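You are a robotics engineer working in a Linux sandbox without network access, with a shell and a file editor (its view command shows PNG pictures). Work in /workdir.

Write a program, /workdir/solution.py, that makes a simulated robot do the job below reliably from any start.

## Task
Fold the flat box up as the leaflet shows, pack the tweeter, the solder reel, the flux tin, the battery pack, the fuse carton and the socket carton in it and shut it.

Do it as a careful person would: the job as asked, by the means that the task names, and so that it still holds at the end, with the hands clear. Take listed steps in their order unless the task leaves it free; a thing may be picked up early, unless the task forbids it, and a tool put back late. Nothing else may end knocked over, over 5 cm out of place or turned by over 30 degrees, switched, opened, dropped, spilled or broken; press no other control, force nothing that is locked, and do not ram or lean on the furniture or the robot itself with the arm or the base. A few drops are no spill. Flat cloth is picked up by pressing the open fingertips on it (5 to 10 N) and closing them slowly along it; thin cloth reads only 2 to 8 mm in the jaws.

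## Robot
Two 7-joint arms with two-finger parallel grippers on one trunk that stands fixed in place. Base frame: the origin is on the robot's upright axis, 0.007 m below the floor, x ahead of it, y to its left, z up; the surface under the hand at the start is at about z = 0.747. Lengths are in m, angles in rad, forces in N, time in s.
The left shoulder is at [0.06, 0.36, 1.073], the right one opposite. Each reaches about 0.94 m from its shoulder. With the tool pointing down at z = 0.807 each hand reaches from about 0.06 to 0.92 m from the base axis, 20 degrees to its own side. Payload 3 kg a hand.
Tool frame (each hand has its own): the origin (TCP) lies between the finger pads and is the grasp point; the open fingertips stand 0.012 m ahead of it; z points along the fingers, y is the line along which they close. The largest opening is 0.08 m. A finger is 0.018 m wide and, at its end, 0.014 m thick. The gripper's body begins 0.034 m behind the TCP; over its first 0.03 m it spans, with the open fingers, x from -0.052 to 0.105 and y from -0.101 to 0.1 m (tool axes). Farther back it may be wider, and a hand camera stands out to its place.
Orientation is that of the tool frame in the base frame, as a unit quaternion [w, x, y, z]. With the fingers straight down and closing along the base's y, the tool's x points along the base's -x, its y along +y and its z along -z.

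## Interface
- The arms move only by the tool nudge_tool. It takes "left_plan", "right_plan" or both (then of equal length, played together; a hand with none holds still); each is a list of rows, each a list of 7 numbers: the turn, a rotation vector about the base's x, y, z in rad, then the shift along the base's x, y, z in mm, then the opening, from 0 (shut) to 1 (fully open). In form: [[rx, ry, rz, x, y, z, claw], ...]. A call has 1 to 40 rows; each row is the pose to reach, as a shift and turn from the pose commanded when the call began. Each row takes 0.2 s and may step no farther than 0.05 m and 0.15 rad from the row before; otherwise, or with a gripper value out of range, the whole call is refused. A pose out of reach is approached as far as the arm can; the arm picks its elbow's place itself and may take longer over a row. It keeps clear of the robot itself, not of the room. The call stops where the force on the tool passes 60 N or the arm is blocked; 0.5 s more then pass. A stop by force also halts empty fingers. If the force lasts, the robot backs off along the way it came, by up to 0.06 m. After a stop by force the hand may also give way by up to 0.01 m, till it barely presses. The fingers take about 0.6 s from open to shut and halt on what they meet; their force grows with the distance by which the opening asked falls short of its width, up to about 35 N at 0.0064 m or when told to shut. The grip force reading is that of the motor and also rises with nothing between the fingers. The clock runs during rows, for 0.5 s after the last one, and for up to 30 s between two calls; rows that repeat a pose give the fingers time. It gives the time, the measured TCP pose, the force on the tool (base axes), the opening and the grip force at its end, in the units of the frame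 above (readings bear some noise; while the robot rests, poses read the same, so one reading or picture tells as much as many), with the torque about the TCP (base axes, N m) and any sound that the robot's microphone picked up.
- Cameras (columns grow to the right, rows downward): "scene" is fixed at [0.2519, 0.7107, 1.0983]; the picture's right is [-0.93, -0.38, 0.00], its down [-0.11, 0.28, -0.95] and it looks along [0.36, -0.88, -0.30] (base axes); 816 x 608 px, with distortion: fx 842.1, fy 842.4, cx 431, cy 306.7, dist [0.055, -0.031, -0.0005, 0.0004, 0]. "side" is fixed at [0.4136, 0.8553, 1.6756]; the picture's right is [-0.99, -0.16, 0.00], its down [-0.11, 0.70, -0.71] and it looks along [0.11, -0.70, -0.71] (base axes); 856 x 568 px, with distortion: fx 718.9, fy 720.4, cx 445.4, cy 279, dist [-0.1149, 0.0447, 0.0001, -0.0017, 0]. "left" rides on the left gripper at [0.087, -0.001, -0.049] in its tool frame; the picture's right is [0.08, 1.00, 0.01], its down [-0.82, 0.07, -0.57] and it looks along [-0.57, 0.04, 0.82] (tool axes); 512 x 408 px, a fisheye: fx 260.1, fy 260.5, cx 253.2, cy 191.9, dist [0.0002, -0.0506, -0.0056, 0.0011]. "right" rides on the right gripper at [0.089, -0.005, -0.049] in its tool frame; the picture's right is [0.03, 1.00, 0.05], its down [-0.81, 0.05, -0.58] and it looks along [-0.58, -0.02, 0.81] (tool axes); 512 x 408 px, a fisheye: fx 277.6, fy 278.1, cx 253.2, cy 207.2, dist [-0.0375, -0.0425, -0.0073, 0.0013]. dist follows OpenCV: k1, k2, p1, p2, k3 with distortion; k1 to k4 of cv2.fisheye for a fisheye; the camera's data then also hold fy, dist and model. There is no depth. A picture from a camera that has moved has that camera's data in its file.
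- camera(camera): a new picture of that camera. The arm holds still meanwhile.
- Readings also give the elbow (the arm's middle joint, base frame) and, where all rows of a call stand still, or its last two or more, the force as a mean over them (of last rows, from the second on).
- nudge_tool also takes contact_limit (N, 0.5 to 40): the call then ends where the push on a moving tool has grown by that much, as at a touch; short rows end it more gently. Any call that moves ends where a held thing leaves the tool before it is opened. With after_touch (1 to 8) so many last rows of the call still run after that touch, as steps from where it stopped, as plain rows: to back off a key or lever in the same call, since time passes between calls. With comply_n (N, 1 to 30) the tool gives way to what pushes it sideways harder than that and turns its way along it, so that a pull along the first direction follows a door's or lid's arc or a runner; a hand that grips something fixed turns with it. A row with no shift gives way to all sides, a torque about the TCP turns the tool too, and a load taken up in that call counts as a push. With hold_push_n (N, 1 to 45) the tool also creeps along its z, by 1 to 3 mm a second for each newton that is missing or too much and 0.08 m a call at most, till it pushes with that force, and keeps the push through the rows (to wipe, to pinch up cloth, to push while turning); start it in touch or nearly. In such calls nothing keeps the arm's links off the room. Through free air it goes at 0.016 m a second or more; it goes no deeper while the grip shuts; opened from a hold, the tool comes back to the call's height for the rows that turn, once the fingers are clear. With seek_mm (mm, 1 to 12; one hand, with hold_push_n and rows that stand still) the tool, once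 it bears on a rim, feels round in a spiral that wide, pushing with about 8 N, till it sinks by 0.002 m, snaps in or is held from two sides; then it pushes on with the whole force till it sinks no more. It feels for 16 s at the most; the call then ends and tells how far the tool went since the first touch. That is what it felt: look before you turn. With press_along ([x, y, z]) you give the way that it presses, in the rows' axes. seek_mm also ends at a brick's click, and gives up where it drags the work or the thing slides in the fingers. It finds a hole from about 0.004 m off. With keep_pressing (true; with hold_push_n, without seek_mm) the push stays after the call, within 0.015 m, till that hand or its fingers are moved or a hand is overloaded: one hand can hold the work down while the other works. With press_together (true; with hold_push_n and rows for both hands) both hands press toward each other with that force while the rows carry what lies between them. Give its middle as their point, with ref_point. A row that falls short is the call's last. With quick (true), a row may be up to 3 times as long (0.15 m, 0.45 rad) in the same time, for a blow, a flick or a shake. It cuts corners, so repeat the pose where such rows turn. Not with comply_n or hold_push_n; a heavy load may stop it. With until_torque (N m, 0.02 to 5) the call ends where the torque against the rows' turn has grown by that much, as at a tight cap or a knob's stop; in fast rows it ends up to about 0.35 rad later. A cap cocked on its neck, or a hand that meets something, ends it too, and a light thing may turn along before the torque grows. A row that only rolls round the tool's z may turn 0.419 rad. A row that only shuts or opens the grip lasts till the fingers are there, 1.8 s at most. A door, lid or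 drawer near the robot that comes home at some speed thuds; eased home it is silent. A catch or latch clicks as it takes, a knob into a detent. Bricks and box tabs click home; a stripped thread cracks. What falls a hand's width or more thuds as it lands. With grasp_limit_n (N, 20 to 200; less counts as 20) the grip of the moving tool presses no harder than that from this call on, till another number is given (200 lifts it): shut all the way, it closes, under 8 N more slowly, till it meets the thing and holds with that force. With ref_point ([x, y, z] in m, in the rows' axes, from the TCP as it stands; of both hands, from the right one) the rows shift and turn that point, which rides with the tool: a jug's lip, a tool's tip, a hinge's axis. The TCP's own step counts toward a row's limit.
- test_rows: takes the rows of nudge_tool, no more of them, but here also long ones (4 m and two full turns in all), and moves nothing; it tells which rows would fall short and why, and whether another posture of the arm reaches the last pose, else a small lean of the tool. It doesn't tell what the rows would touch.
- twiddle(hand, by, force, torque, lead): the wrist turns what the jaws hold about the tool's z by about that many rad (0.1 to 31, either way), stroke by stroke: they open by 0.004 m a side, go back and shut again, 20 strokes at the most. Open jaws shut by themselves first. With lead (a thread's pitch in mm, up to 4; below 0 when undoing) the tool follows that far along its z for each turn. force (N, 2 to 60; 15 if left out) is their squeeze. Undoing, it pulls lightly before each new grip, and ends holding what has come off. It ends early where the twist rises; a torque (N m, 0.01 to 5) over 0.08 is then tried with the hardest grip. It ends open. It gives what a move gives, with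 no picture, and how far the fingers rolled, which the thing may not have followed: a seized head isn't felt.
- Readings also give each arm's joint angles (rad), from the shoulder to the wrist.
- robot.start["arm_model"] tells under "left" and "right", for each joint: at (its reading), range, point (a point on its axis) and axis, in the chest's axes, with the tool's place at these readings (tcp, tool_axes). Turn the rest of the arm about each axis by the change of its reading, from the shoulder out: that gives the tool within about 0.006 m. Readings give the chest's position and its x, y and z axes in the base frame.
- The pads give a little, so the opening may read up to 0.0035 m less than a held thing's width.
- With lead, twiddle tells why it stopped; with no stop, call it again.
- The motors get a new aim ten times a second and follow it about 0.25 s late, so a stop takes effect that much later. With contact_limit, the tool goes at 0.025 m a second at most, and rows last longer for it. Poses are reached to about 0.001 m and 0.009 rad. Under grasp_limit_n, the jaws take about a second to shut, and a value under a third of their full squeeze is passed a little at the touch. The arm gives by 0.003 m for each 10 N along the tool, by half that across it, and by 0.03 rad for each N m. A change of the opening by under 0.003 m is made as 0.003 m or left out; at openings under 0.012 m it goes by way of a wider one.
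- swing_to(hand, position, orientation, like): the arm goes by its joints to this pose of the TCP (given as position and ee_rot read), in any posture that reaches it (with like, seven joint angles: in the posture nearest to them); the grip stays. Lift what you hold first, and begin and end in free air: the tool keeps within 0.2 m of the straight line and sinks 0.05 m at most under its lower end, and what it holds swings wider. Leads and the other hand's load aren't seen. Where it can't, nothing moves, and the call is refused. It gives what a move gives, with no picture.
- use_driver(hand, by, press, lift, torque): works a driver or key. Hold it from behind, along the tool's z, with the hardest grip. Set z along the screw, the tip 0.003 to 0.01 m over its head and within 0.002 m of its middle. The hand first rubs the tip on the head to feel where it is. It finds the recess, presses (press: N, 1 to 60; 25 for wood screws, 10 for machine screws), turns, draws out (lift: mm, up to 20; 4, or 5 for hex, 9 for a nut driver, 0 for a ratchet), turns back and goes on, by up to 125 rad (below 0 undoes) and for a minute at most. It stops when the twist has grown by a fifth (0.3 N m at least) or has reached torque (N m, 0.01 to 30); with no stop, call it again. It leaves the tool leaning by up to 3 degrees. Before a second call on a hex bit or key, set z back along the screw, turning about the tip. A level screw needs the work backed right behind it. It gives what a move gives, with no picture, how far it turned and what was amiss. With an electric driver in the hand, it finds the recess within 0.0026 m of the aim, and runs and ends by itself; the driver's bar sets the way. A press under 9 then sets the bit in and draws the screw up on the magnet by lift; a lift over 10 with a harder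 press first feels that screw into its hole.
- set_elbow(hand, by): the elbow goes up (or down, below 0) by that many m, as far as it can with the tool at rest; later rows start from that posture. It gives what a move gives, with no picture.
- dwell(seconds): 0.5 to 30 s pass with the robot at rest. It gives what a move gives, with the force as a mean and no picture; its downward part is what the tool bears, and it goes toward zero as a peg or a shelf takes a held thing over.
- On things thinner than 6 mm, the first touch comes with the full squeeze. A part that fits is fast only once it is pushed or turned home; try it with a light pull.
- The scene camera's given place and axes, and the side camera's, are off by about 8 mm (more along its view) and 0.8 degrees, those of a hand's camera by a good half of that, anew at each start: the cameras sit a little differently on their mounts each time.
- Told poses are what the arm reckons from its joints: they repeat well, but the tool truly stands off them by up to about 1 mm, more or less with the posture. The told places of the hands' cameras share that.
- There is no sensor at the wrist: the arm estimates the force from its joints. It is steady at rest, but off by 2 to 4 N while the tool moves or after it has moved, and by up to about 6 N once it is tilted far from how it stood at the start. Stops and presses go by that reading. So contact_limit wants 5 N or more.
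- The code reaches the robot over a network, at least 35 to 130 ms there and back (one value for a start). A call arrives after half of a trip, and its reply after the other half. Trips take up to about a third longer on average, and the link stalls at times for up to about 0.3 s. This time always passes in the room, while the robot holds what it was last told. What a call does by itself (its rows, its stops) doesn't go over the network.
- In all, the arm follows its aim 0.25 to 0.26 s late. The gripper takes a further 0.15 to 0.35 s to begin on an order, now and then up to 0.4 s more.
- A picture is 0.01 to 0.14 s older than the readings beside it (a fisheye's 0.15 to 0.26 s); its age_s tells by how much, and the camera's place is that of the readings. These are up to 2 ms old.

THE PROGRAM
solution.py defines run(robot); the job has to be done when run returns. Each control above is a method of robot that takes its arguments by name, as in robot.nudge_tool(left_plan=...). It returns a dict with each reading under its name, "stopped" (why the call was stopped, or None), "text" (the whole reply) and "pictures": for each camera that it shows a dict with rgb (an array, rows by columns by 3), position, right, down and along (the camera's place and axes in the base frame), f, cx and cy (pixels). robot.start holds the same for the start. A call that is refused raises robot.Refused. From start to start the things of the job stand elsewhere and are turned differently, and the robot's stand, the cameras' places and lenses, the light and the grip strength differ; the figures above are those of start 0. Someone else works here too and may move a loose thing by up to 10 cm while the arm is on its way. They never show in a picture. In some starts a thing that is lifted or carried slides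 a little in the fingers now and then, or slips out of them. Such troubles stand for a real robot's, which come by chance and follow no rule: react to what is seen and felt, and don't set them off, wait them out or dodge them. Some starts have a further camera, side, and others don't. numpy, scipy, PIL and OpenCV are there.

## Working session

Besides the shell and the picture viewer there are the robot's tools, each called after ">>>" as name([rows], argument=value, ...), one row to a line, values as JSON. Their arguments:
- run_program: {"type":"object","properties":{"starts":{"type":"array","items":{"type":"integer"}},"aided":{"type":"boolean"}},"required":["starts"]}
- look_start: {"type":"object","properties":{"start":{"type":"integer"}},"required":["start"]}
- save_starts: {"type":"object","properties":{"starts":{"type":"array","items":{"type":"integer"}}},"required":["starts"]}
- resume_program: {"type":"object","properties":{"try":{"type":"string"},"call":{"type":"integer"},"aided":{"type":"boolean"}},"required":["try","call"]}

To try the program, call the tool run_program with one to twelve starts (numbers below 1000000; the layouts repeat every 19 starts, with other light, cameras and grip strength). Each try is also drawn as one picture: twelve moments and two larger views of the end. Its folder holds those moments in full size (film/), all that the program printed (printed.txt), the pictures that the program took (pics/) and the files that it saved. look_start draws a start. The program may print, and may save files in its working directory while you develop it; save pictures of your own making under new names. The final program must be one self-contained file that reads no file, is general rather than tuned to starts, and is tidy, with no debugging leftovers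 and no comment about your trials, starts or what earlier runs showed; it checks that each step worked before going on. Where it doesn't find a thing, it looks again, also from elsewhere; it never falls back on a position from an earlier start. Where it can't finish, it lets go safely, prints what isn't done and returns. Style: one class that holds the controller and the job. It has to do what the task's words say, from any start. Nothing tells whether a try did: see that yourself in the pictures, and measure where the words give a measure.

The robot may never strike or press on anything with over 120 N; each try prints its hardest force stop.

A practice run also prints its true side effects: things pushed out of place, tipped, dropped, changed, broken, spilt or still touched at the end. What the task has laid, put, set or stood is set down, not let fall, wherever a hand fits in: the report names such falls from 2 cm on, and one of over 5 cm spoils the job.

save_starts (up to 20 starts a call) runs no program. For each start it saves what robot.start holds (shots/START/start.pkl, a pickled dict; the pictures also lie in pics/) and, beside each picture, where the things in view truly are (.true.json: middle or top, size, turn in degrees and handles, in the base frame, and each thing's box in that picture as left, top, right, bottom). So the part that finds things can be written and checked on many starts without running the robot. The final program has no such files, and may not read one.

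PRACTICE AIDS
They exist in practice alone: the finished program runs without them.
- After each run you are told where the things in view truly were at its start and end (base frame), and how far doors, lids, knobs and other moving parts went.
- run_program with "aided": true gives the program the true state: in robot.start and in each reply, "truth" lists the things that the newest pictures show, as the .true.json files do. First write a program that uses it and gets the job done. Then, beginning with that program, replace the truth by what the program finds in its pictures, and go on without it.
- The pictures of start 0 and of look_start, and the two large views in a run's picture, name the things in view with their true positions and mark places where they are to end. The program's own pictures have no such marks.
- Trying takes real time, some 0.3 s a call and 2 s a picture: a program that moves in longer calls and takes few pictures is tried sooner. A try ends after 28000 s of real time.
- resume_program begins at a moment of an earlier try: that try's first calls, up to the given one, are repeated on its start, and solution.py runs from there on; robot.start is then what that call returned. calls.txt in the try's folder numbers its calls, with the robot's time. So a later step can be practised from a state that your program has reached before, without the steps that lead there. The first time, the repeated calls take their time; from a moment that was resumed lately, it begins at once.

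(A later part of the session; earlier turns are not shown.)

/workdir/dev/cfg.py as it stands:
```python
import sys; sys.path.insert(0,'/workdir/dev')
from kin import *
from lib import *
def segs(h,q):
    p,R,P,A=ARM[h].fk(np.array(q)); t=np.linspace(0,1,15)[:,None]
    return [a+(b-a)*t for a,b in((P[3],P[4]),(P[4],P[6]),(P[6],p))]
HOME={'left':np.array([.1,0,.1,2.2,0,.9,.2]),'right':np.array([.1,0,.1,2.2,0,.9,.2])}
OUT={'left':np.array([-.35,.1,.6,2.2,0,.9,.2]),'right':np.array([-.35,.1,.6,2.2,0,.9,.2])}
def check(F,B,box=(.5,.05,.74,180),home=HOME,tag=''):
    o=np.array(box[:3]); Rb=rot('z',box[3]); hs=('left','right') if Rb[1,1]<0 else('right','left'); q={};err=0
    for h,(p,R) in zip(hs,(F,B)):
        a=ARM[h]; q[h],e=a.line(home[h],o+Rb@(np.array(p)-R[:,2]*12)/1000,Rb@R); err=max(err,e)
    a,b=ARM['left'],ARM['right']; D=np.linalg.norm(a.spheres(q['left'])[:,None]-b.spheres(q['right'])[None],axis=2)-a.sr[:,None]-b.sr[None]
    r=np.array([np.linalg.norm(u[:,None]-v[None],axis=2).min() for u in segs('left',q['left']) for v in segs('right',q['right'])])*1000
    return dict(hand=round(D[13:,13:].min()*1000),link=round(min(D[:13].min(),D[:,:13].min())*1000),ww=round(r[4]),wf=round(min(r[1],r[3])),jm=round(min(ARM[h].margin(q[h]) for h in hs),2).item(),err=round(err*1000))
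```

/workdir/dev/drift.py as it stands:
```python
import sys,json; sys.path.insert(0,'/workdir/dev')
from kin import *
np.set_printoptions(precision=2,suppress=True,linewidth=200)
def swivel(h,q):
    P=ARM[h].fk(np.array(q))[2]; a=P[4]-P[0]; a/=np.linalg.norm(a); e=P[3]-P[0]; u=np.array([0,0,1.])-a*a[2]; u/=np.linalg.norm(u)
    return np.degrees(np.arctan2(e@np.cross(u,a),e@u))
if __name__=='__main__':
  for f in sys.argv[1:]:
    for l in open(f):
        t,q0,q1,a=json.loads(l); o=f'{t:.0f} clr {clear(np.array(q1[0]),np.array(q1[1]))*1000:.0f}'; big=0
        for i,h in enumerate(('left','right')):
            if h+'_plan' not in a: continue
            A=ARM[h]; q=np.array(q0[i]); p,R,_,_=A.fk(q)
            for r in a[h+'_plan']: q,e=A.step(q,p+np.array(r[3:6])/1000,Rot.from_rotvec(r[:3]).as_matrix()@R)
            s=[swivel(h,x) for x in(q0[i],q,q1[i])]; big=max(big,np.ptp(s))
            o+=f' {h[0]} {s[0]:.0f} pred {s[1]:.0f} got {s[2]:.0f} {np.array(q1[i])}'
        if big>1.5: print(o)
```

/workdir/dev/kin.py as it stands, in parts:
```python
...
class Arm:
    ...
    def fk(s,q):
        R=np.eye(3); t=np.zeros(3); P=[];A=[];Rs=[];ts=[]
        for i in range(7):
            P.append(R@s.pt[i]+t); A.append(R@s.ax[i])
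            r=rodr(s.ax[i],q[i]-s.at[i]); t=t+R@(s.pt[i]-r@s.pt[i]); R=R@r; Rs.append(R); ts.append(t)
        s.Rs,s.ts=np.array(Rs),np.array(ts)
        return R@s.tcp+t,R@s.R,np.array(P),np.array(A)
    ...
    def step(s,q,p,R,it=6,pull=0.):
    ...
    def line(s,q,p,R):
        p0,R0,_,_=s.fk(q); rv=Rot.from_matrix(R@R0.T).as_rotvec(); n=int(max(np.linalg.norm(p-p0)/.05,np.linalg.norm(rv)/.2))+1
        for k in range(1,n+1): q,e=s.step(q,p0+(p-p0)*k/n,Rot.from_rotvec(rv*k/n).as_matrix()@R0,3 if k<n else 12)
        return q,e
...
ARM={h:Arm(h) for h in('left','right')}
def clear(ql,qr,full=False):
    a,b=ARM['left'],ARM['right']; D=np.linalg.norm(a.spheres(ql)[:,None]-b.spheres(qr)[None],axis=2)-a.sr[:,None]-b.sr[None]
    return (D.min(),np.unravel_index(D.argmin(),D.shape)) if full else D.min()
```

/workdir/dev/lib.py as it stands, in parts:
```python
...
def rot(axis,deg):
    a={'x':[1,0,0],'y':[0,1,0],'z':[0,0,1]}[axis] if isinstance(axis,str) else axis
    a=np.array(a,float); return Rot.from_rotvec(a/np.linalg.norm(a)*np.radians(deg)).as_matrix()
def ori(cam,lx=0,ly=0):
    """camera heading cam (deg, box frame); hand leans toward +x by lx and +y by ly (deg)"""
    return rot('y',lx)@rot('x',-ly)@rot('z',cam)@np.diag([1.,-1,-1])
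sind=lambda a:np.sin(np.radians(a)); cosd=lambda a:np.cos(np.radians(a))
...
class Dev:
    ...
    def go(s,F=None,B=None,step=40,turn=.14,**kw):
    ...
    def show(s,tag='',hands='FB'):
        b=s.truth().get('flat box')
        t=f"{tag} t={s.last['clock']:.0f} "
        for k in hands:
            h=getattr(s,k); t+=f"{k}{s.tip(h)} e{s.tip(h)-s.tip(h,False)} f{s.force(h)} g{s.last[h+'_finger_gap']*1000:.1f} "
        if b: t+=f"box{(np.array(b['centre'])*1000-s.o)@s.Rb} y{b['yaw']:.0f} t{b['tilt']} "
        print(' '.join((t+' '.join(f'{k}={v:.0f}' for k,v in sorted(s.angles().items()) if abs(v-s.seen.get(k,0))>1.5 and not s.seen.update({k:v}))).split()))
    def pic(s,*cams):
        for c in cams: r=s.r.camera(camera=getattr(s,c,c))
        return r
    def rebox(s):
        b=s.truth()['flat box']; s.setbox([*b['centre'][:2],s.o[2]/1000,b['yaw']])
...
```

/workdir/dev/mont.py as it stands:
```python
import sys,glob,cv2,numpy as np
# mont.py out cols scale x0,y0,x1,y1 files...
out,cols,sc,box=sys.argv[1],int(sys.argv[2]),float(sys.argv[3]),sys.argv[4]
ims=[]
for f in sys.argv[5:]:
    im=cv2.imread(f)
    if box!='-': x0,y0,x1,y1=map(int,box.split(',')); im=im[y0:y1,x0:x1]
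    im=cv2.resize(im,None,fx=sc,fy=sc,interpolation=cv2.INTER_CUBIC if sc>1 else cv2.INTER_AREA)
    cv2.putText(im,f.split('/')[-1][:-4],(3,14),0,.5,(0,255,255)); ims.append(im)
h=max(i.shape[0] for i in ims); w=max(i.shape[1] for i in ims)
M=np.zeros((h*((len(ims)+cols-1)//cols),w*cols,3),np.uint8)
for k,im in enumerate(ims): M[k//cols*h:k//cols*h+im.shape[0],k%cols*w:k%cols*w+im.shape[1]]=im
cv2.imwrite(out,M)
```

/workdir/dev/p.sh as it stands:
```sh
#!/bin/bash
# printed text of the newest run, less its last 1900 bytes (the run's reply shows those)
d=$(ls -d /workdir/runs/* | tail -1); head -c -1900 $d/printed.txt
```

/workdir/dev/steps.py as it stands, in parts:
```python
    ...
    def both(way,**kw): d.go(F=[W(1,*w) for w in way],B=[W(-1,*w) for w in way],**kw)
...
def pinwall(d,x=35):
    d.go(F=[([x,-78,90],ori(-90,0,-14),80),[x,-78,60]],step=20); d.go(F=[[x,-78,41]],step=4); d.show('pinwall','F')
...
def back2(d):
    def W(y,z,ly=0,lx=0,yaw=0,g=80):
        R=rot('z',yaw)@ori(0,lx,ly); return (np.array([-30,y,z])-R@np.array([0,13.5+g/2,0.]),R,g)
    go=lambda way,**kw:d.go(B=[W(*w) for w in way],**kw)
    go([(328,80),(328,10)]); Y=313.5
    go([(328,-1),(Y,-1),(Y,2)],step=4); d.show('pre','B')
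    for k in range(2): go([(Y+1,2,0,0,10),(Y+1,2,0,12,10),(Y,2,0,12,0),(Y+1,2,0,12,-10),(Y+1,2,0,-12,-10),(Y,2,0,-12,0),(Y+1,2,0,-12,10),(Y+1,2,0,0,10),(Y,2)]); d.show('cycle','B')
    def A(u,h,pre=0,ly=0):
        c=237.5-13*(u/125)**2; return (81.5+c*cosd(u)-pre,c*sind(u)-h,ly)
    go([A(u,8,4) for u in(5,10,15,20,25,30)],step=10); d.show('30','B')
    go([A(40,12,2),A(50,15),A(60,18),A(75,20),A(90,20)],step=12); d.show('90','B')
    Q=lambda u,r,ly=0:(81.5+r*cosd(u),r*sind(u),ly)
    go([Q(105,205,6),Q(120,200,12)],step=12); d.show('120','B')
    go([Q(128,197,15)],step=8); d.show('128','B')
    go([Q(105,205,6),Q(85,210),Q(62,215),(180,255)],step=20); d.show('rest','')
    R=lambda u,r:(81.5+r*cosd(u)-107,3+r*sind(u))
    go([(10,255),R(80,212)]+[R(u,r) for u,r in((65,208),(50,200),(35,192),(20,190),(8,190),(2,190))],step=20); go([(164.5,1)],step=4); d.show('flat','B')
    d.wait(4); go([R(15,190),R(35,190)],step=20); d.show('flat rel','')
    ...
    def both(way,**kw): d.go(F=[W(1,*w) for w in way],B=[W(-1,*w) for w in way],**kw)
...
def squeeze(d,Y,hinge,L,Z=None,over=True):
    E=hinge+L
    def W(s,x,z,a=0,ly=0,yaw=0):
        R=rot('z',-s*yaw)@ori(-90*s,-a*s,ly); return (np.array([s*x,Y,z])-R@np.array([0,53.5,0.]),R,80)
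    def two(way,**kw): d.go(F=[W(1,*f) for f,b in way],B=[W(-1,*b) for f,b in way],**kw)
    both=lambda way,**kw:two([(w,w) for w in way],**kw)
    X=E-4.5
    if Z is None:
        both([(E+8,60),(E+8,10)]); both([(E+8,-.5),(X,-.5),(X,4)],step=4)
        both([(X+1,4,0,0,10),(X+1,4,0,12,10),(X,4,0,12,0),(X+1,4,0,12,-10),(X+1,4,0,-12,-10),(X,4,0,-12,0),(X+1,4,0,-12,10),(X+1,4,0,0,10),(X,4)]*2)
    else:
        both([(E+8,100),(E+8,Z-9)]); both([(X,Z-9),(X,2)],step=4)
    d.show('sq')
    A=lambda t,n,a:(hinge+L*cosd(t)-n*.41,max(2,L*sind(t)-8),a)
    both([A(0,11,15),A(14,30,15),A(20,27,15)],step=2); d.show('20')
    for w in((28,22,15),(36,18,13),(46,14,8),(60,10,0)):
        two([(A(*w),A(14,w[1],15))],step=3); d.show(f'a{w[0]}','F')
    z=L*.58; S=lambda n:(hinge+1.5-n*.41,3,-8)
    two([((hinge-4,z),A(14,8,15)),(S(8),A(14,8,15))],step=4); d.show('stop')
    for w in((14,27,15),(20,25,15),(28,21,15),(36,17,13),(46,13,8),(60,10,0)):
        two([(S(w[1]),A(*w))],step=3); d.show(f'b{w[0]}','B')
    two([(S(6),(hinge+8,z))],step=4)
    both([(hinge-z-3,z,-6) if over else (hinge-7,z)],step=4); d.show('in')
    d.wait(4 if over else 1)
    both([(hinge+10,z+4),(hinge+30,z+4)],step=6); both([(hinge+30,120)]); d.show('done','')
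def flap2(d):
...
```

>>> resume_program(try="041_start3", call=78, aided=true)

```text
start 3: the program crashed; ended at 269 s after 47 calls; force stops 0; side effects: none; picture: runs/042_start3/film.png
truly, at the start (base frame, m): flat box middle [0.514, 0.082, 0.746], turned 175.0 degrees; tweeter middle [0.592, 0.393, 0.756], turned -35.0 degrees; flat box inside top [0.514, 0.08, 0.748], turned 175.0 degrees; solder reel middle [0.49, 0.442, 0.755], turned 116.0 degrees; flux tin middle [0.684, -0.208, 0.753], turned 71.0 degrees; battery pack middle [0.442, 0.356, 0.753], turned 163.0 degrees; fuse carton middle [0.537, -0.282, 0.754], turned 49.0 degrees; socket carton middle [0.517, -0.361, 0.755], turned 120.0 degrees; flat box left lid wing middle [0.605, -0.133, 0.746], turned to 0.0 degrees (shut 90.0, open 0.0); flat box lid flap middle [0.488, -0.215, 0.746], turned to 0.0 degrees (shut 90.0, open 0.0); flat box lid middle [0.496, -0.121, 0.746], turned to 0.0 degrees (shut 90.0, open 0.0); flat box inner wall middle [0.528, 0.237, 0.746], turned to 0.0 degrees (shut 90.0, open 0.0); flat box right front ear middle [0.405, 0.199, 0.746], turned to -0.0 degrees (shut 90.0, open 0.0); flat box wall top middle [0.526, 0.211, 0.746], turned to -0.0 degrees (shut 90.0, open 0.0); flat box left back ear middle [0.624, -0.032, 0.746], turned to 0.0 degrees (shut 90.0, open 0.0); flat box front wall middle [0.524, 0.186, 0.746], turned to -0.0 degrees (shut 90.0, open 0.0)
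truly, at the end (base frame, m): flat box middle [0.428, 0.068, 0.746], turned 175.0 degrees; tweeter middle [0.592, 0.393, 0.756], turned -35.0 degrees; flat box inside top [0.427, 0.066, 0.748], turned 175.0 degrees; solder reel middle [0.49, 0.442, 0.755], turned 116.0 degrees; flux tin middle [0.684, -0.208, 0.753], turned 71.0 degrees; battery pack middle [0.681, 0.3, 0.753], turned 163.0 degrees; fuse carton middle [0.62, -0.33, 0.754], turned 49.0 degrees; socket carton middle [0.42, -0.36, 0.755], turned 120.0 degrees; flat box right lid wing middle [0.322, -0.126, 0.779], turned to 101.2 degrees (shut 90.0, open 0.0); flat box lid middle [0.41, -0.133, 0.762], turned to 6.6 degrees (shut 90.0, open 0.0); flat box lid flap middle [0.402, -0.226, 0.779], turned to 0.3 degrees (shut 90.0, open 0.0); flat box left lid wing middle [0.519, -0.146, 0.763], turned to 1.4 degrees (shut 90.0, open 0.0); flat box right back ear middle [0.35, -0.002, 0.769], turned to 94.8 degrees (shut 90.0, open 0.0); flat box back wall middle [0.419, -0.036, 0.748], turned to 3.3 degrees (shut 90.0, open 0.0); flat box left back ear middle [0.492, -0.015, 0.769], turned to 93.7 degrees (shut 90.0, open 0.0); flat box right side middle [0.331, 0.076, 0.769], turned to 88.8 degrees (shut 90.0, open 0.0)
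truly, parts that move: flat box left lid wing turns from 90 (shut) to 0 (open) degrees: 0 at the start, -1 to 12.2 on the way, 1.4 at the end; flat box lid flap turns from 90 (shut) to 0 (open) degrees: 0 at the start, 0 to 2.1 on the way, 0.3 at the end; flat box lid turns from 90 (shut) to 0 (open) degrees: 0 at the start, -0.4 to 100.3 on the way, 6.6 at the end; flat box inner wall turns from 90 (shut) to 0 (open) degrees: 0 at the start, 0 to 99.2 on the way, 99.1 at the end; flat box right front ear turns from 90 (shut) to 0 (open) degrees: -0 at the start, -0 to 90.6 on the way, 89.6 at the end; flat box wall top turns from 90 (shut) to 0 (open) degrees: -0 at the start, -0 to 79.8 on the way, 79.8 at the end; flat box left back ear turns from 90 (shut) to 0 (open) degrees: 0 at the start, -0.7 to 162.2 on the way, 93.7 at the end; flat box front wall turns from 90 (shut) to 0 (open) degrees: -0 at the start, -0 to 90.6 on the way, 89.4 at the end
250 F[178.5 214.9 24.7] e[11. 0.9 -1.6] f[22. -0.6 -0.6] g78.1 box[-4. 1. 7.] y180 t3 LW=10 RW=13
a46 t=250 F[175.5 214.8 25.2] e[ 9.9 0.8 -1.5] f[21.6 0.5 1.4] g77.9 box[-4. 1. 10.] y180 t4
a60 t=251 F[169.8 214.3 23.8] e[ 9.4 0.3 -1.1] f[24.3 -2.6 0.9] g77.9 box[-7. 0. 12.] y179 t5 LW=12
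stop t=254 F[140.9 216.8 2.8] e[-2.3 2.8 7.2] f[ 1.6 -3.7 14.1] g80.0 B[-178.5 215.3 15.7] e[-1.2 1.3 -0.1] f[-5.7 -1.4 -1.3] g79.6 box[ 5. -2. 12.] y-180 t5 LID=1 LW=5 RW=138
b14 t=256 B[-173.8 215.2 18. ] e[-4.3 1.2 2.1] f[-12.1 -1.7 -0.7] g78.8 box[ 7. -2. 13.] y180 t5 RW=170
b20 t=256 B[-172.5 214.9 19.8] e[-3.4 0.9 1. ] f[-9.6 0.2 -1.1] g79.2 box[ 9. -2. 14.] y180 t5 RW=172
b28 t=257 B[-170.6 215. 24.1] e[-2. 1. 0.5] f[-6.8 -1.4 -1.2] g79.4 box[12. -2. 16.] y180 t6
b36 t=258 B[-169.6 214.5 27.5] e[-1.7 0.5 1.2] f[-6.2 -1.8 -1.1] g79.4 box[14. -2. 18.] y180 t7
b46 t=259 B[-167.9 214.6 27.4] e[-1.8 0.6 0.6] f[-5.2 -1.1 -0.7] g79.6 box[15. -2. 20.] y180 t8
b60 t=260 B[-163. 214.9 25.4] e[-2.6 0.9 0.5] f[-8.3 -0.8 0.6] g79.2 box[17. -2. 23.] y180 t10
in t=263 F[138.1 213.9 22.2] e[-0.4 -0.1 0.2] f[ 2.4 0.4 -0.2] g80.0 B[-145.7 213.4 25.9] e[-7.2 -0.6 3.9] f[-19.6 -5.4 2. ] g78.3 box[30. -4. 21.] y180 t9 RW=158
done t=267 box[40. 2. 1.] y175 t0 LID=7 LW=1 RW=101
   ~ elbow [0.3171, -0.4359, 1.2598]
   ! ['the right forearm leant on something, up to 32 N', 'stopped in row 1 (right hand): the arm was blocked; the commanded pose is now the measured one']
STOP t=269 F[116.3 223.2 120.3] e[-0.2 0.2 0.3] f[ 2.2 0.7 -1.4] g80.0 B[-233. 190.5 120.9] e[0. 0. 0.] f[-2. -0.8 -0.4] g80.0 box[0. 0. 1.] y175 t0
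Traceback (most recent call last):
  File "solution.py", line 15, in run
    flap2(d)
    ~~~~~^^^
  File "/workdir/dev/steps.py", line 162, in flap2
    go([(328,120)])
    ~~^^^^^^^^^^^^^
  File "/workdir/dev/steps.py", line 161, in <lambda>
    go=lambda way,**kw:d.go(B=[W(*w) for w in way],**kw)
                       ~~~~^^^^^^^^^^^^^^^^^^^^^^^^^^^^^
  File "/workdir/dev/lib.py", line 80, in go
    if not kw.get('contact_limit') and 'left the tool' not in s.last['text']: s.show('STOP'); raise RuntimeError('stopped')
                                                                                              ^^^^^^^^^^^^^^^^^^^^^^^^^^^^^
RuntimeError: stopped
```

```bash
cd /workdir; dev/p.sh
```

```text
[0.1159, -0.313, 1.3909] [0.553, -0.03, 0.124, 2.822, 0.543, 0.281, -1.414]
155.8 [0.1159, -0.313, 1.3909] [0.555, -0.03, 0.122, 2.822, 0.545, 0.281, -1.414] t_elbow: [0.1159, -0.313, 1.3909]
right hand out of reach, approached as far as the arm can: row 1
chest position: [0.0001, 0.0, 1.0729]
chest axes: [[1.0, 0.0, 0.0], [0.0, 1.0, 0.0], [0.0, 0.0, 1.0]]
pinwall t=161 F[ 34.2 -77.5 48.9] e[-0.8 0.5 7.9] f[ 6.7 -2.4 24.1] g80.0 box[0. 0. 1.] y-180 t0 FW=90 IW=99 LFE=90 RFE=90 RS=89 WT=80
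-> t=173 box[-1. 0. 1.] y-180 t0 RBE=95
-> t=187 box[-1. 0. 1.] y-180 t0 LBE=94
pre t=194 B[-30.3 369.9 1.2] e[-0.3 2.9 -0.8] f[-1.2 8.9 -0.7] g79.2 box[-1. 0. 1.] y-180 t0 LS=89
cycle t=199 B[-30.2 368.6 1. ] e[-0.2 1.6 -1. ] f[-1.7 4.5 0.4] g79.4 box[-1. -2. 1.] y-180 t0
cycle t=203 B[-30.1 367.9 1.7] e[-0.1 0.9 -0.3] f[-1.9 3.2 0.1] g79.6 box[-1. -2. 1.] y-180 t0
30 t=207 B[-29.6 336.1 110.3] e[ 0.4 0.1 -0.1] f[ 0.6 -1.1 -0.8] g80.0 box[-2. -2. 1.] y-180 t0 FLAP=2
90 t=212 B[-29.3 135.5 210.4] e[ 0.7 0.5 -0.4] f[-0.9 -0.2 -1.6] g80.0 box[-2. -2. 1.] y-180 t0 LID=70
120 t=215 B[-30.4 34.5 162.6] e[-0.4 0.7 0.6] f[-0.8 -0.6 0.7] g80.0 box[-2. -2. 1.] y-180 t0 FLAP=0 LID=97
128 t=217 B[-29.9 12.5 141. ] e[ 0.1 0.6 -0.4] f[-0.3 -0.8 -0.2] g80.0 box[-2. -2. 1.] y-180 t0 LID=100
rest t=222 box[-2. -2. 1.] y-180 t0
flat t=229 B[-30.2 218. 2.6] e[-0.2 0. 1.6] f[ 0.4 -1.3 4.4] g80.0 box[-2. -1. 1.] y-180 t0 LID=0
flat rel t=235 box[-2. -1. 1.] y-180 t0 LID=7
   ~ elbow [0.286, -0.3911, 1.307]
wing z 17.0
sq t=245 F[181.7 214.9 2.1] e[2.7 0.9 0.1] f[10.4 0.3 1.3] g79.2 B[-182.2 215.2 3.7] e[-3.2 1.2 1.7] f[-8.1 -1.4 -0.5] g79.2 box[0. 0. 5.] y180 t3 BW=3 LID=9 RW=-5
20 t=248 F[181.4 215.2 16.2] e[13. 1.2 -2.7] f[26.6 0.6 0.7] g77.5 B[-177.3 216. 22.5] e[-8.9 2. 3.6] f[-25. -2. -0.4] g77.7 box[2. 1. 6.] y180 t3 LID=7 LW=12 RW=0
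a28 t=249 F[178.8 214.7 20.8] e[10.6 0.7 -2.9] f[20.5 1.4 -0.4] g78.1 box[-1. 0. 6.] y180 t3 LW=8 RW=9
a36 t=250 F[178.5 214.9 24.7] e[11. 0.9 -1.6] f[22. -0.6 -0.6] g78.1 box[-4. 1. 7.] y180 t3 LW=10 RW=13
a46 t=250 F[175.5 214.8 25.2] e[ 9.9 0.8 -1.5] f[21.6 0.5 1.4] g77.9 box[-4. 1. 10.] y180 t4
a60 t=251 F[169.8 214.3 23.8] e[ 9.4 0.3 -1.1] f[24.3 -2.6 0.9] g77.9 box[-7. 0. 12.] y179 t5 LW=12
stop t=254 F[140.9 216.8 2.8] e[-2.3 2.8 7.2] f[ 1.6 -3.7 14.1] g80.0 B[-178.5 215.3 15.7] e[-1.2 1.3 -0.1] f[-5.7 -1.4 -1.3] g79.6 box[ 5. -2. 12.] y-180 t5 LID=1 LW=5 RW=138
b14 t=256 B[-173.8 215.2 18. ] e[-4.3 1.2 2.1] f[-12.1 -1.7 -0.7] g78.8 box[ 7. -2. 13.] y180 t5 RW=170
b20 t=256 B[-172.5 214.9 19.8
```

```bash
cd /workdir
cat > /tmp/t.py <<'E'
import sys,json; sys.path.insert(0,'/workdir/dev')
from cfg import *
np.set_printoptions(precision=0)
def D(q):
    return np.array([np.linalg.norm(u[:,None]-v[None],axis=2).min() for u in segs('left',q[0]) for v in segs('right',q[1])])*1000
out=[]
for run in('038','039','040','041','042'):
  L=open(f'runs/{run}_start3/joints.txt').readlines()
  for l in L:
    t,q0,q1,a=json.loads(l); q=[np.array(x) for x in q0]; b=[ARM[h].fk(x)[:2] for h,x in zip(H,q)]; best=(9,)
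    for k in range(len(list(a.values())[0])):
        for i,h in enumerate(H):
            if h+'_plan' in a:
                r=a[h+'_plan'][k]; q[i],e=ARM[h].step(q[i],b[i][0]+np.array(r[3:6])/1000,Rot.from_rotvec(r[:3]).as_matrix()@b[i][1])
        c=clear(*q,True)
        if c[0]<best[0]: best=(c[0],tuple(map(int,c[1])),k,D(q),run,t)
    out.append(best)
for b in sorted(out,key=lambda b:b[0])[:14]+[out[-1]]: print(round(b[0]*1000),*b[1:])
o=np.array([.498,.067,.745]); Rb=rot('z',-175); q=np.array([ 0.22,0.25,0.36,2.16,0.24,0.64,-1.28]); R=ori(90,0,15)
q,e=ARM['right'].line(q,o+Rb@(np.array([-35,-9,145])-R[:,2]*12)/1000,Rb@R); ql=np.array([0.674, 0.288, -0.115, 2.541, 0.949, 0.279, -1.833]); print(clear(ql,q,True),D([ql,q]))
E
python /tmp/t.py
```

```text
12 (4, 10) 16 [222. 207. 215. 222. 176. 176. 265. 164. 136.] 042 166.7
16 (10, 5) 15 [167. 212. 330. 164. 187. 287. 183. 191. 287.] 040 133.6
18 (4, 10) 15 [224. 211. 220. 224. 179. 179. 265. 167. 139.] 041 165.6
18 (14, 22) 16 [300. 258. 258. 298. 214. 214. 315. 214. 214.] 038 398.1
18 (4, 22) 8 [260. 221. 221. 260. 212. 195. 326. 225. 192.] 039 434.0
18 (14, 22) 6 [302. 257. 257. 299. 214. 214. 316. 214. 214.] 038 403.2
19 (4, 24) 10 [289. 226. 215. 296. 225. 194. 370. 256. 198.] 041 227.7
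19 (4, 24) 11 [284. 222. 215. 289. 220. 192. 361. 247. 194.] 042 227.7
20 (14, 22) 6 [303. 289. 293. 286. 215. 215. 288. 215. 215.] 038 385.3
20 (14, 22) 16 [303. 289. 292. 285. 215. 214. 288. 215. 214.] 038 380.2
20 (4, 24) 9 [248. 210. 207. 248. 197. 156. 309. 208. 155.] 041 215.3
20 (4, 24) 0 [245. 207. 205. 245. 193. 153. 306. 204. 151.] 042 217.4
21 (4, 24) 0 [244. 207. 205. 244. 192. 151. 303. 202. 149.] 041 217.4
22 (4, 24) 9 [248. 210. 207. 248. 198. 157. 311. 209. 156.] 042 215.3
23 (22, 22) 8 [248. 250. 307. 195. 188. 207. 195. 188. 206.] 042 268.6
(np.float64(0.006362922228471617), (np.int64(4), np.int64(22))) [227. 200. 201. 227. 169. 122. 270. 172. 119.]
```

```bash
cd /workdir; python dev/drift.py runs/042_start3/joints.txt | grep " r " | sed 's/ l .* r / r /' | cut -c1-110; cat > /tmp/t.py <<'E'
import sys,json; sys.path.insert(0,'/workdir/dev')
from cfg import *
np.set_printoptions(precision=2)
t,q0,q1,a=json.loads(open('runs/042_start3/joints.txt').readlines()[-1]); q=np.array(q0[1]); A=ARM['right']; p,R=A.fk(q)[:2]; print(q0)
for r in a['right_plan'][::2]:
    q,e=A.step(q,p+np.array(r[3:6])/1000,Rot.from_rotvec(r[:3]).as_matrix()@R); print(q,A.fk(q)[0],round(clear(np.array(q0[0]),q)*1000))
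E
python /tmp/t.py
```

```text
163 clr 91 r 0 pred -6 got -6 [ 0.59  0.33  0.3   2.68  0.6   0.02 -1.3 ]
167 clr 12 r -6 pred -2 got -3 [ 0.78  0.45  0.1   2.4   0.42  0.16 -1.12]
180 clr 84 r -1 pred -1 got -11 [ 0.34  0.66  0.31  2.05 -0.12  0.37 -0.89]
188 clr 185 r -10 pred -8 got -8 [-0.07  0.31  0.49  2.42  0.05  0.37 -1.23]
192 clr 308 r -8 pred 0 got -0 [ 0.09  0.39  0.01  2.56 -0.03  0.2   0.13]
215 clr 21 r -0 pred -2 got -4 [0.49 0.28 0.23 2.17 0.17 0.57 0.57]
217 clr 23 r -4 pred -5 got -14 [ 0.09  0.42  0.64  2.15 -0.11  0.48  0.76]
222 clr 138 r -14 pred 5 got 5 [-0.11 -0.15  0.52  2.38  0.1   0.9   0.34]
228 clr 163 r 5 pred -9 got -10 [ 0.01  0.5   0.36  2.38 -0.54  0.34  0.83]
235 clr 106 r -10 pred -8 got -8 [-0.09  0.26  0.58  2.39 -0.27  0.56  0.7 ]
239 clr 286 r -8 pred -21 got -21 [-0.38  0.57  0.73  1.9  -0.5   0.87 -0.97]
243 clr 171 r -21 pred -24 got -24 [-0.19  0.86  0.56  1.8  -0.69  0.69 -0.8 ]
248 clr 99 r -24 pred -13 got -13 [-0.05  0.69  0.35  2.01 -1.01  0.33 -0.43]
250 clr 109 r -13 pred -13 got -13 [-0.05  0.71  0.35  1.99 -1.    0.33 -0.45]
251 clr 121 r -13 pred -13 got -13 [-0.05  0.72  0.35  1.98 -1.    0.33 -0.46]
254 clr 101 r -13 pred -13 got -13 [-0.05  0.72  0.35  2.   -0.99  0.34 -0.45]
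258 clr 92 r -13 pred -15 got -14 [-0.09  0.68  0.4   2.03 -0.93  0.38 -0.5 ]
259 clr 100 r -14 pred -18 got -18 [-0.15  0.71  0.49  2.   -0.81  0.48 -0.64]
260 clr 110 r -18 pred -22 got -22 [-0.21  0.76  0.57  1.93 -0.67  0.65 -0.78]
263 clr 71 r -23 pred -22 got -22 [-0.24  0.73  0.6   2.   -0.7   0.62 -0.73]
266 clr 138 r -22 pred -24 got -24 [-0.22  0.79  0.59  1.88 -0.68  0.68 -0.79]
267 clr 137 r -24 pred -22 got -22 [-0.31  0.61  0.71  1.92 -0.55  0.81 -0.87]
269 clr 138 r -22 pred 10 got -38 [-0.55  0.81  1.03  1.89 -0.87  0.96 -0.69]
[[1.138, 0.314, -0.002, 2.21, 0.005, 0.614, -0.438], [-0.309, 0.609, 0.714, 1.92, -0.545, 0.812, -0.873]]
[-0.34  0.54  0.71  2.02 -0.51  0.76 -0.76] [ 0.62 -0.16  0.88] 117
[-0.4   0.4   0.71  2.21 -0.43  0.66 -0.54] [ 0.58 -0.19  0.88] 82
[-0.45  0.26  0.72  2.39 -0.32  0.58 -0.36] [ 0.54 -0.21  0.88] 53
[-0.5   0.11  0.74  2.55 -0.17  0.51 -0.22] [ 0.5  -0.24  0.88] 32
[-0.53 -0.04  0.76  2.71  0.05  0.46 -0.15] [ 0.46 -0.27  0.88] 23
[-0.51 -0.19  0.75  2.84  0.29  0.46 -0.08] [ 0.41 -0.3   0.88] 29
```

```bash
cd /workdir
python - <<'E'
s=open('dev/steps.py').read()
a=s.index("    go([A(40,12,2),A(50,15),A(60,18)"); b=s.index("    R=lambda u,r:(81.5+r*cosd(u)-107")
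s=s[:a]+'''    go([A(40,12,2),A(50,15),A(60,18)],step=12); d.show('60','B')
    go([A(50,15,-5),A(40,12,-10),A(30,12,-10)],step=15); d.show('rest','B')
    def V(y,z,ly=0):
        R=ori(0,-6,ly); return (np.array([-118,y,z])-R@np.array([0,53.5,0.]),R,80)
    def C(b,l,r,ly=0): u=b+l; return V(81.5+45*cosd(b)+r*cosd(u)+1.5*sind(u),1.5+45*sind(b)+r*sind(u)-1.5*cosd(u),ly)
    d.go(B=[V(295,85),V(240,85)],step=15)
    d.go(B=[V(81.5+184*cosd(u),184*sind(u)-20) for u in(40,50,60,70,80)],step=12); d.show('80','B')
    d.go(B=[C(68,32,118),C(76,34,115,5),C(84,36,115,10)],step=12); d.show('120','B')
    d.go(B=[C(90,39,115,10)],step=8); d.show('129','B'); d.pic('scene')
    d.go(B=[C(76,34,118,5),C(60,28,128),C(45,15,140),V(200,260)],step=20); d.show('rest','')
'''+s[b:]
a=s.index("    if Z is None:\n        both([(E+8,60)"); b=s.index("    two([(S(6),(hinge+8,z))],step=4)")
s=s[:a]+'''    both([(E+8,100),(E+8,10)]); both([(E+8,-.5),(X,-.5),(X,4)],step=4)
    both([(X+1,4,0,0,10),(X+1,4,0,12,10),(X,4,0,12,0),(X+1,4,0,12,-10),(X+1,4,0,-12,-10),(X,4,0,-12,0),(X+1,4,0,-12,10),(X+1,4,0,0,10),(X,4)]*(2 if over else 1))
    d.show('sq')
    A=lambda t,n,a:(hinge+L*cosd(t)-n*.41+10*sind(a),max(2,L*sind(t)-10),a)
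    two([(A(0,11,20),A(0,11,0))])
    for w in((22,24,20),(22,30,20),(30,23,20),(38,18,17),(48,14,10),(60,10,0)):
        two([(A(*w),A(0,w[1],0))],step=3); d.show(f'a{w[0]}','F')
    z=L*.58; S=lambda n:(hinge+1.5-n*.41,1,0)
    two([((hinge-4,z),A(0,8,0)),(S(8),A(0,8,0))],step=4); d.show('stop')
    two([(S(11),A(0,11,20))])
    for w in((22,24,20),(22,30,20),(30,23,20),(38,18,17),(48,14,10),(60,10,0)):
        two([(S(w[1]),A(*w))],step=3); d.show(f'b{w[0]}','B')
'''+s[b:]
s=s.replace("    go([(328,120)])\n","    d.go(F=[[176,60,120]]); go([(328,120)])\n")
open('dev/steps.py','w').write(s)
E
cat > solution.py <<'E'
import sys; sys.path.insert(0,'/workdir/dev')
from steps import *
def run(robot):
    d=Dev(robot); d.p[d.F][2]-=7.9
    d.go(F=[[35,-78,70]]); pinwall(d,0)
    back2(d)
    d.go(F=[[0,-78,100]])
    d.go(F=[([195,0,120],ori(-90),80)],B=[([-195,250,150],ori(90),80)]); d.rebox()
    squeeze(d,214,92,38,None,False); d.rebox()
    flap2(d)
    d.pic('scene')
E
grep  " 18[678]\." runs/042_start3/calls.txt
```

```text
89 186.7 s nudge_tool
90 187.8 s nudge_tool
```

>>> resume_program(try="042_start3", call=90, aided=true)

```text
start 3: the program ran to its end; ended at 313 s after 57 calls; force stops 0; side effects: none; picture: runs/043_start3/film.png
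truly, at the start (base frame, m): flat box middle [0.514, 0.082, 0.746], turned 175.0 degrees; tweeter middle [0.592, 0.393, 0.756], turned -35.0 degrees; flat box inside top [0.514, 0.08, 0.748], turned 175.0 degrees; solder reel middle [0.49, 0.442, 0.755], turned 116.0 degrees; flux tin middle [0.684, -0.208, 0.753], turned 71.0 degrees; battery pack middle [0.442, 0.356, 0.753], turned 163.0 degrees; fuse carton middle [0.537, -0.282, 0.754], turned 49.0 degrees; socket carton middle [0.517, -0.361, 0.755], turned 120.0 degrees; flat box left lid wing middle [0.605, -0.133, 0.746], turned to 0.0 degrees (shut 90.0, open 0.0); flat box lid flap middle [0.488, -0.215, 0.746], turned to 0.0 degrees (shut 90.0, open 0.0); flat box lid middle [0.496, -0.121, 0.746], turned to 0.0 degrees (shut 90.0, open 0.0); flat box inner wall middle [0.528, 0.237, 0.746], turned to 0.0 degrees (shut 90.0, open 0.0); flat box right front ear middle [0.405, 0.199, 0.746], turned to -0.0 degrees (shut 90.0, open 0.0); flat box wall top middle [0.526, 0.211, 0.746], turned to -0.0 degrees (shut 90.0, open 0.0); flat box left back ear middle [0.624, -0.032, 0.746], turned to 0.0 degrees (shut 90.0, open 0.0); flat box front wall middle [0.524, 0.186, 0.746], turned to -0.0 degrees (shut 90.0, open 0.0)
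truly, at the end (base frame, m): flat box middle [0.466, 0.074, 0.746], turned 179.0 degrees; tweeter middle [0.592, 0.393, 0.756], turned -35.0 degrees; flat box inside top [0.466, 0.072, 0.748], turned 179.0 degrees; solder reel middle [0.49, 0.442, 0.755], turned 116.0 degrees; flux tin middle [0.684, -0.208, 0.753], turned 71.0 degrees; battery pack middle [0.681, 0.3, 0.753], turned 163.0 degrees; fuse carton middle [0.62, -0.33, 0.754], turned 49.0 degrees; socket carton middle [0.418, -0.361, 0.755], turned 121.0 degrees; flat box lid flap middle [0.462, -0.212, 0.786], turned to 56.2 degrees (shut 90.0, open 0.0); flat box back wall middle [0.465, -0.031, 0.747], turned to 2.6 degrees (shut 90.0, open 0.0); flat box lid middle [0.463, -0.129, 0.759], turned to 5.4 degrees (shut 90.0, open 0.0); flat box right back ear middle [0.394, -0.001, 0.769], turned to 94.7 degrees (shut 90.0, open 0.0); flat box left back ear middle [0.537, -0.004, 0.769], turned to 93.7 degrees (shut 90.0, open 0.0); flat box right lid wing middle [0.366, -0.128, 0.776], turned to 73.0 degrees (shut 90.0, open 0.0); flat box left lid wing middle [0.565, -0.131, 0.774], turned to 56.8 degrees (shut 90.0, open 0.0); flat box right side middle [0.369, 0.075, 0.769], turned to 88.8 degrees (shut 90.0, open 0.0)
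truly, parts that move: flat box left lid wing turns from 90 (shut) to 0 (open) degrees: 0 at the start, 0 to 108.3 on the way, 56.8 at the end; flat box lid flap turns from 90 (shut) to 0 (open) degrees: 0 at the start, 0 to 103.3 on the way, 56.2 at the end; flat box lid turns from 90 (shut) to 0 (open) degrees: 0 at the start, 0 to 44.1 on the way, 5.4 at the end; flat box inner wall turns from 90 (shut) to 0 (open) degrees: 0 at the start, 0 to 99.2 on the way, 98.8 at the end; flat box right front ear turns from 90 (shut) to 0 (open) degrees: -0 at the start, -0 to 90.6 on the way, 89.6 at the end; flat box wall top turns from 90 (shut) to 0 (open) degrees: -0 at the start, -0 to 80.1 on the way, 80.1 at the end; flat box left back ear turns from 90 (shut) to 0 (open) degrees: 0 at the start, -0.7 to 162.2 on the way, 93.7 at the end; flat box front wall turns from 90 (shut) to 0 (open) degrees: -0 at the start, -0 to 90.6 on the way, 89.4 at the end
1 -0.4 -0.1] f[ 0.2 -2.1 -1. ] g80.0 box[-1. -3. 1.] y-180 t0
rest t=230 box[-1. -3. 1.] y-180 t0
flat t=237 B[-29.9 217.3 2.8] e[ 0.1 -0.7 1.8] f[-0.1 -0.3 5.1] g80.0 box[-1. -3. 1.] y-180 t0 LID=-0
flat rel t=244 box[-1. -3. 1.] y-180 t0 LID=5
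sq t=258 F[183.9 214.3 3.8] e[ 4.9 0.3 -0.2] f[ 8.8 0.3 -0.2] g79.2 B[-181. 213.8 3.5] e[-2. -0.2 -0.5] f[-6. -2.2 -0.8] g79.2 box[2. 1. 3.] y-180 t1 BW=4 LID=3
a22 t=260 F[182.6 214.7 20.4] e[11.5 0.7 -2.1] f[20.7 -0.4 -0.3] g78.3 box[1. 2. 5.] y-180 t2 LID=5 RW=3
a22 t=261 F[182.3 214.8 20.2] e[13.7 0.8 -2.3] f[23.3 -1.1 -0.1] g77.9 box[1. 2. 7.] y-180 t2 LW=2
a30 t=262 F[180.8 213.9 24.7] e[11.6 -0.1 -2.6] f[19.5 0.7 -1.1] g78.3 box[1. 2. 4.] y-180 t1 LW=4 RW=9
a38 t=263 F[179. 215.1 28. ] e[10.3 1.1 -1. ] f[18.9 1. -0.9] g78.3 box[1. 2. 4.] y-180 t1
a48 t=263 F[177.6 214.6 25.9] e[11.5 0.6 -1.6] f[21.6 0.4 0.7] g78.1 box[-3. 2. 6.] y-180 t2
a60 t=265 F[170.8 214.2 21.8] e[10.4 0.2 -1.1] f[21.5 -1.5 0.3] g78.1 box[-6. 2. 8.] y180 t4 LW=8
stop t=267 F[145.5 215.4 6.6] e[1.8 1.4 5.6] f[ 8.2 -3.1 13.7] g79.4 B[-180.7 214. 1.3] e[-0.5 -0. -0.7] f[-4.1 -0.5 -0.9] g79.6 box[ 1. -0. 16.] y180 t6 LID=2 LW=4 RW=108
b22 t=270 B[-177.7 214.9 24.2] e[-6.6 0.9 1.6] f[-19. -2.2 0.5] g78.5 box[ 1. 1. 16.] y180 t6 LW=10 RW=111
b22 t=270 B[-174.4 214.8 24.5] e[-5.8 0.8 1.9] f[-14.4 -1.6 -1.7] g78.7 box[ 4. 1. 12.] y-180 t5 LW=27 RW=129
b30 t=271 B[-172.9 214.6 27.9] e[-3.7 0.6 0.6] f[-12. -1. -0.2] g79.0 box[ 4. 1. 13.] y-180 t5 LW=30 RW=137
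b38 t=272 B[-171.6 214.3 29.4] e[-3. 0.3 0.4] f[-11.2 -1.6 -0.7] g79.0 box[ 5. 1. 14.] y-180 t6 LW=32 RW=132
b48 t=273 B[-168.1 214.3 27.7] e[-2. 0.3 0.2] f[-8.1 -2.1 0.1] g79.2 box[ 5. 1. 14.] y-180 t6 LW=42 RW=129
b60 t=274 B[-161.9 213.7 23.3] e[-1.5 -0.3 0.4] f[-7.1 -4. -0.2] g79.4 box[ 5. 1. 14.] y-180 t6 LW=54 RW=117
in t=277 F[145.8 213.8 20.9] e[ 7.3 -0.2 -1.1] f[ 7.3 -0.1 -0.2] g79.4 B[-140.8 213.7 23.4] e[-2.3 -0.3 1.4] f[-5.1 -2.9 2.5] g79.4 box[-2. -1. 18.] y179 t7 LW=106 RW=102
done t=281 box[ 2. -1. 1.] y179 t0 LID=5 LW=57 RW=73
pre t=297 F[ 3.2 149.6 4.4] e[ 3.2 0.6 13.4] f[ 9.9 -8.3 31.6] g80.0 B[ 1.1 368.9 1. ] e[ 1.1 3.4 -1. ] f[-0.8 9.6 -1.2] g78.8 box[ 0. 0. 13.] y179 t6
cycle t=301 F[ 2.1 149.9 4.6] e[ 2.1 0.9 13.6] f[ 7.1 -8. 30.9] g80.0 B[ -0.3 367.4 0.9] e[-0.3 1.9 -1.1] f[-2.2 5.7 -2.1] g79.2 box[ 0. -1. 12.] y179 t6 FLAP=11
90 t=306 B[ 0.2 327. 31.8] e[ 0.2 0.9 -1.6] f[-2.1 3.6 -1.3] g79.6 box[ 0. -1. 12.] y179 t6 FLAP=103
flap t=313 box[ 0. -2. 1.] y179 t0 FLAP=56
```

```bash
cd /workdir; dev/p.sh
```

```text
pinwall t=192 F[ 1. -77.1 48.9] e[1. 0.9 7.9] f[ 6.5 -2.7 21.7] g80.0 box[0. 0. 1.] y180 t0 FW=90 IW=99 LS=89 RFE=90 RS=89 WT=80
pre t=198 B[-30.4 369. 0.7] e[-0.4 2. -1.3] f[-1.9 6.7 -1.8] g79.2 box[-0. -1. 1.] y-180 t0
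cycle t=203 B[-29.7 367.6 1.6] e[ 0.3 0.6 -0.4] f[ 0.2 3.7 -0.9] g79.6 box[-1. -3. 1.] y180 t0
cycle t=207 B[-30.2 367.3 1.4] e[-0.2 0.3 -0.6] f[-0.4 1.3 -0.4] g79.6 box[-1. -3. 1.] y-180 t0 LID=2
30 t=211 B[-30. 335.6 109.5] e[ 0. -0.5 -0.9] f[-2. 1.5 -2.1] g80.0 box[-1. -3. 1.] y-180 t0 FLAP=2 LID=15
60 t=214 B[-29.7 252.2 184.4] e[ 0.3 -0.1 -0.7] f[-0.4 0.8 -1.3] g80.0 box[-1. -3. 1.] y-180 t0 LID=44
rest t=216 B[-30. 349.6 105.6] e[ 0. -0.4 -0.8] f[-0.4 -0.8 0.5] g80.0 box[-1. -3. 1.] y-180 t0 RBE=95
80 t=222 B[-117.8 166.8 161.2] e[ 0.2 -0.2 -0. ] f[ 0.9 -1.4 -1.6] g80.0 box[-1. -3. 1.] y-180 t0
120 t=225 B[-117. 82.7 137.5] e[-0. 0. 0.2] f[-0.9 -0.6 -0.7] g80.0 box[-1. -3. 1.] y-180 t0 LBE=94
129 t=226 B[-116.9 62.5 127.4] e[ 0.1 -0.4 -0.1] f[ 0.2 -2.1 -1. ] g80.0 box[-1. -3. 1.] y-180 t0
rest t=230 box[-1. -3. 1.] y-180 t0
flat t=237 B[-29.9 217.3 2.8] e[ 0.1 -0.7 1.8] f[-0.1 -0.3 5.1] g80.0 box[-1. -3. 1.] y-180 t0 LID=-0
flat rel t=244 box[-1. -3. 1.] y-180 t0 LID=5
sq t=258 F[183.9 214.3 3.8] e[ 4.9 0.3 -0.2] f[ 8.8 0.3 -0.2] g79.2 B[-181. 213.8 3.5] e[-2. -0.2 -0.5] f[-6. -2.2 -0.8] g79.2 box[2. 1. 3.] y-180 t1 BW=4 LID=3
a22 t=260 F[182.6 214.7 20.4] e[11.5 0.7 -2.1] f[20.7 -0.4 -0.3] g78.3 box[1. 2. 5.] y-180 t2 LID=5 RW=3
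a22 t=261 F[182.3 214.8 20.2] e[13.7 0.8 -2.3] f[23.3 -1.1 -0.1] g77.9 box[1. 2. 7.] y-1
```

```bash
cd /workdir
python - <<'E'
s=open('dev/steps.py').read()
a=s.index("    A=lambda t,n,a:(hinge+L*cosd(t)-n*.41+10*sind(a)"); b=s.index("    both([(hinge-z-3,z,-6) if over")
s=s[:a]+'''    A=lambda t,n,a:(hinge+L*cosd(t)+1.5*sind(t)-n*.47+16*sind(a),max(2,L*sind(t)-15),a)
    both([A(0,11,12)])
    for w in((23,31,12),(35,26,10),(45,20,6),(60,14,0),(75,10,0)):
        both([A(*w)],step=2); d.show(f'a{w[0]}','F')
    z=L*.58
'''+s[b:]
s=s.replace("*(2 if over else 1)","*(3 if over else 1)")
s+='''
def raise2(d):
    W=lambda y,z:(np.array([0,y+53.5,z]),ori(0),80)
    d.go(B=[W(310,80),W(310,12)]); pinwall(d,0)
    d.go(B=[W(81.5+196*cosd(u),198*sind(u)-12) for u in(8,15,25,35,50,65,80)],step=10); d.show('up','B')
    d.go(B=[W(81.5+200*cosd(u),198*sind(u)-12) for u in(65,50,35,25)]+[W(270,200)],step=20); d.show('raised','')
    d.go(F=[[0,-78,200]])
'''
open('dev/steps.py','w').write(s)
E
cat > solution.py <<'E'
import sys; sys.path.insert(0,'/workdir/dev')
from steps import *
def run(robot):
    d=Dev(robot)
    squeeze(d,214,92,38,None,False); d.rebox()
    flap2(d); d.rebox()
    raise2(d)
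    d.pic('scene')
E
grep  " 24[5-9]\." runs/043_start3/calls.txt; python dev/mont.py dev/a.png 2 0.7 - runs/043_start3/pics/*scene.png
```

```text
112 247.6 s nudge_tool
```

View /workdir/dev/a.png

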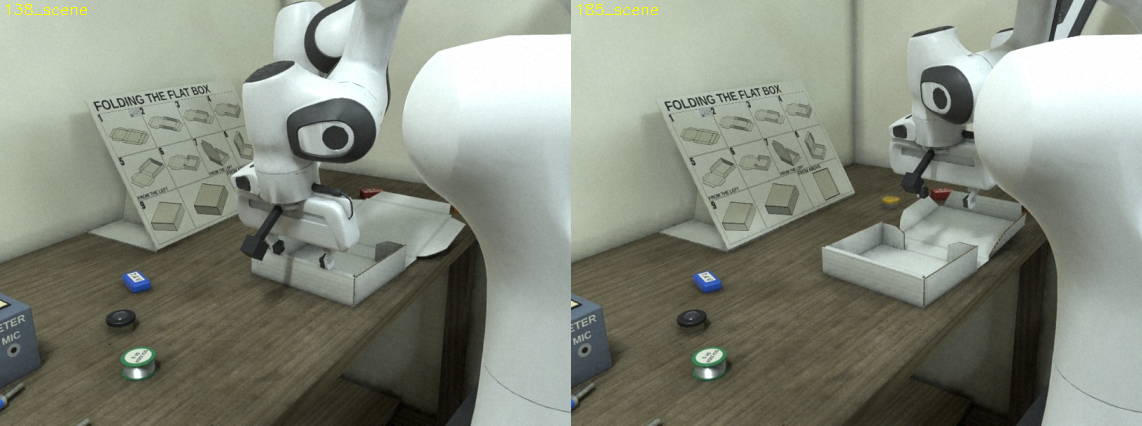

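```bash
cd /workdir; python - <<'E'
s=open('dev/steps.py').read()
a=s.index("    go([(328,80),(328,10)]); Y=313.5"); b=s.index("    R=lambda u,r:(81.5+r*cosd(u)-107")
s=s[:a]+'''    def V(y,z,ly=0,lx=-6,yaw=0):
        R=rot('z',yaw)@ori(0,lx,ly); return (np.array([-112,y,z])-R@np.array([0,53.5,0.]),R,80)
    def C(b,l,r,ly=0): u=b+l; return V(81.5+45*cosd(b)+r*cosd(u)+1.5*sind(u),1.5+45*sind(b)+r*sind(u)-1.5*cosd(u),ly)
    g2=lambda way,**kw:d.go(B=[V(y,z,0,lx,17+yaw) for y,z,lx,yaw in way],**kw); Y=263
    g2([(280,80,0,0),(280,10,0,0)]); g2([(280,-1,0,0),(Y,-1,0,0),(Y,2,0,0)],step=4); d.show('pre','B')
    for k in range(2): g2([(Y+1,2,0,10),(Y+1,2,12,10),(Y,2,12,0),(Y+1,2,12,-10),(Y+1,2,-12,-10),(Y,2,-12,0),(Y+1,2,-12,10),(Y+1,2,0,10),(Y,2,0,0)]); d.show('cycle','B'); Y-=1
    for t in(30,60,85):
        d.go(B=[V(81.5+185*cosd(u)-4,187*sind(u)-10,0,-6*min(1,u/40),17*max(0,1-u/60)) for u in(t-20,t-10,t)],step=12); d.show(f'{t}','B')
    d.go(B=[C(68,32,122),C(76,34,115,5),C(84,36,115,10)],step=12); d.show('120','B')
    d.go(B=[C(90,41,115,10)],step=8); d.show('131','B'); print({t['name']:t['now'] for t in d.pic('scene')['truth'] if 'now' in t})
    d.go(B=[C(76,34,118,5),C(60,28,128),C(45,15,140),V(200,260)],step=20); d.show('rest','')
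'''+s[b:]
open('dev/steps.py','w').write(s)
E
cat > solution.py <<'E'
import sys; sys.path.insert(0,'/workdir/dev')
from steps import *
def run(robot):
    d=Dev(robot); d.p[d.F][2]-=7.9
    d.go(F=[[35,-78,70]]); pinwall(d,0)
    back2(d)
    d.go(F=[[0,-78,100]])
    d.go(F=[([195,0,120],ori(-90),80)],B=[([-195,250,150],ori(90),80)]); d.rebox()
    squeeze(d,214,92,38,None,False); d.rebox()
    flap2(d); d.rebox()
    raise2(d)
    d.pic('scene')
E
```

```text
(no output)
```

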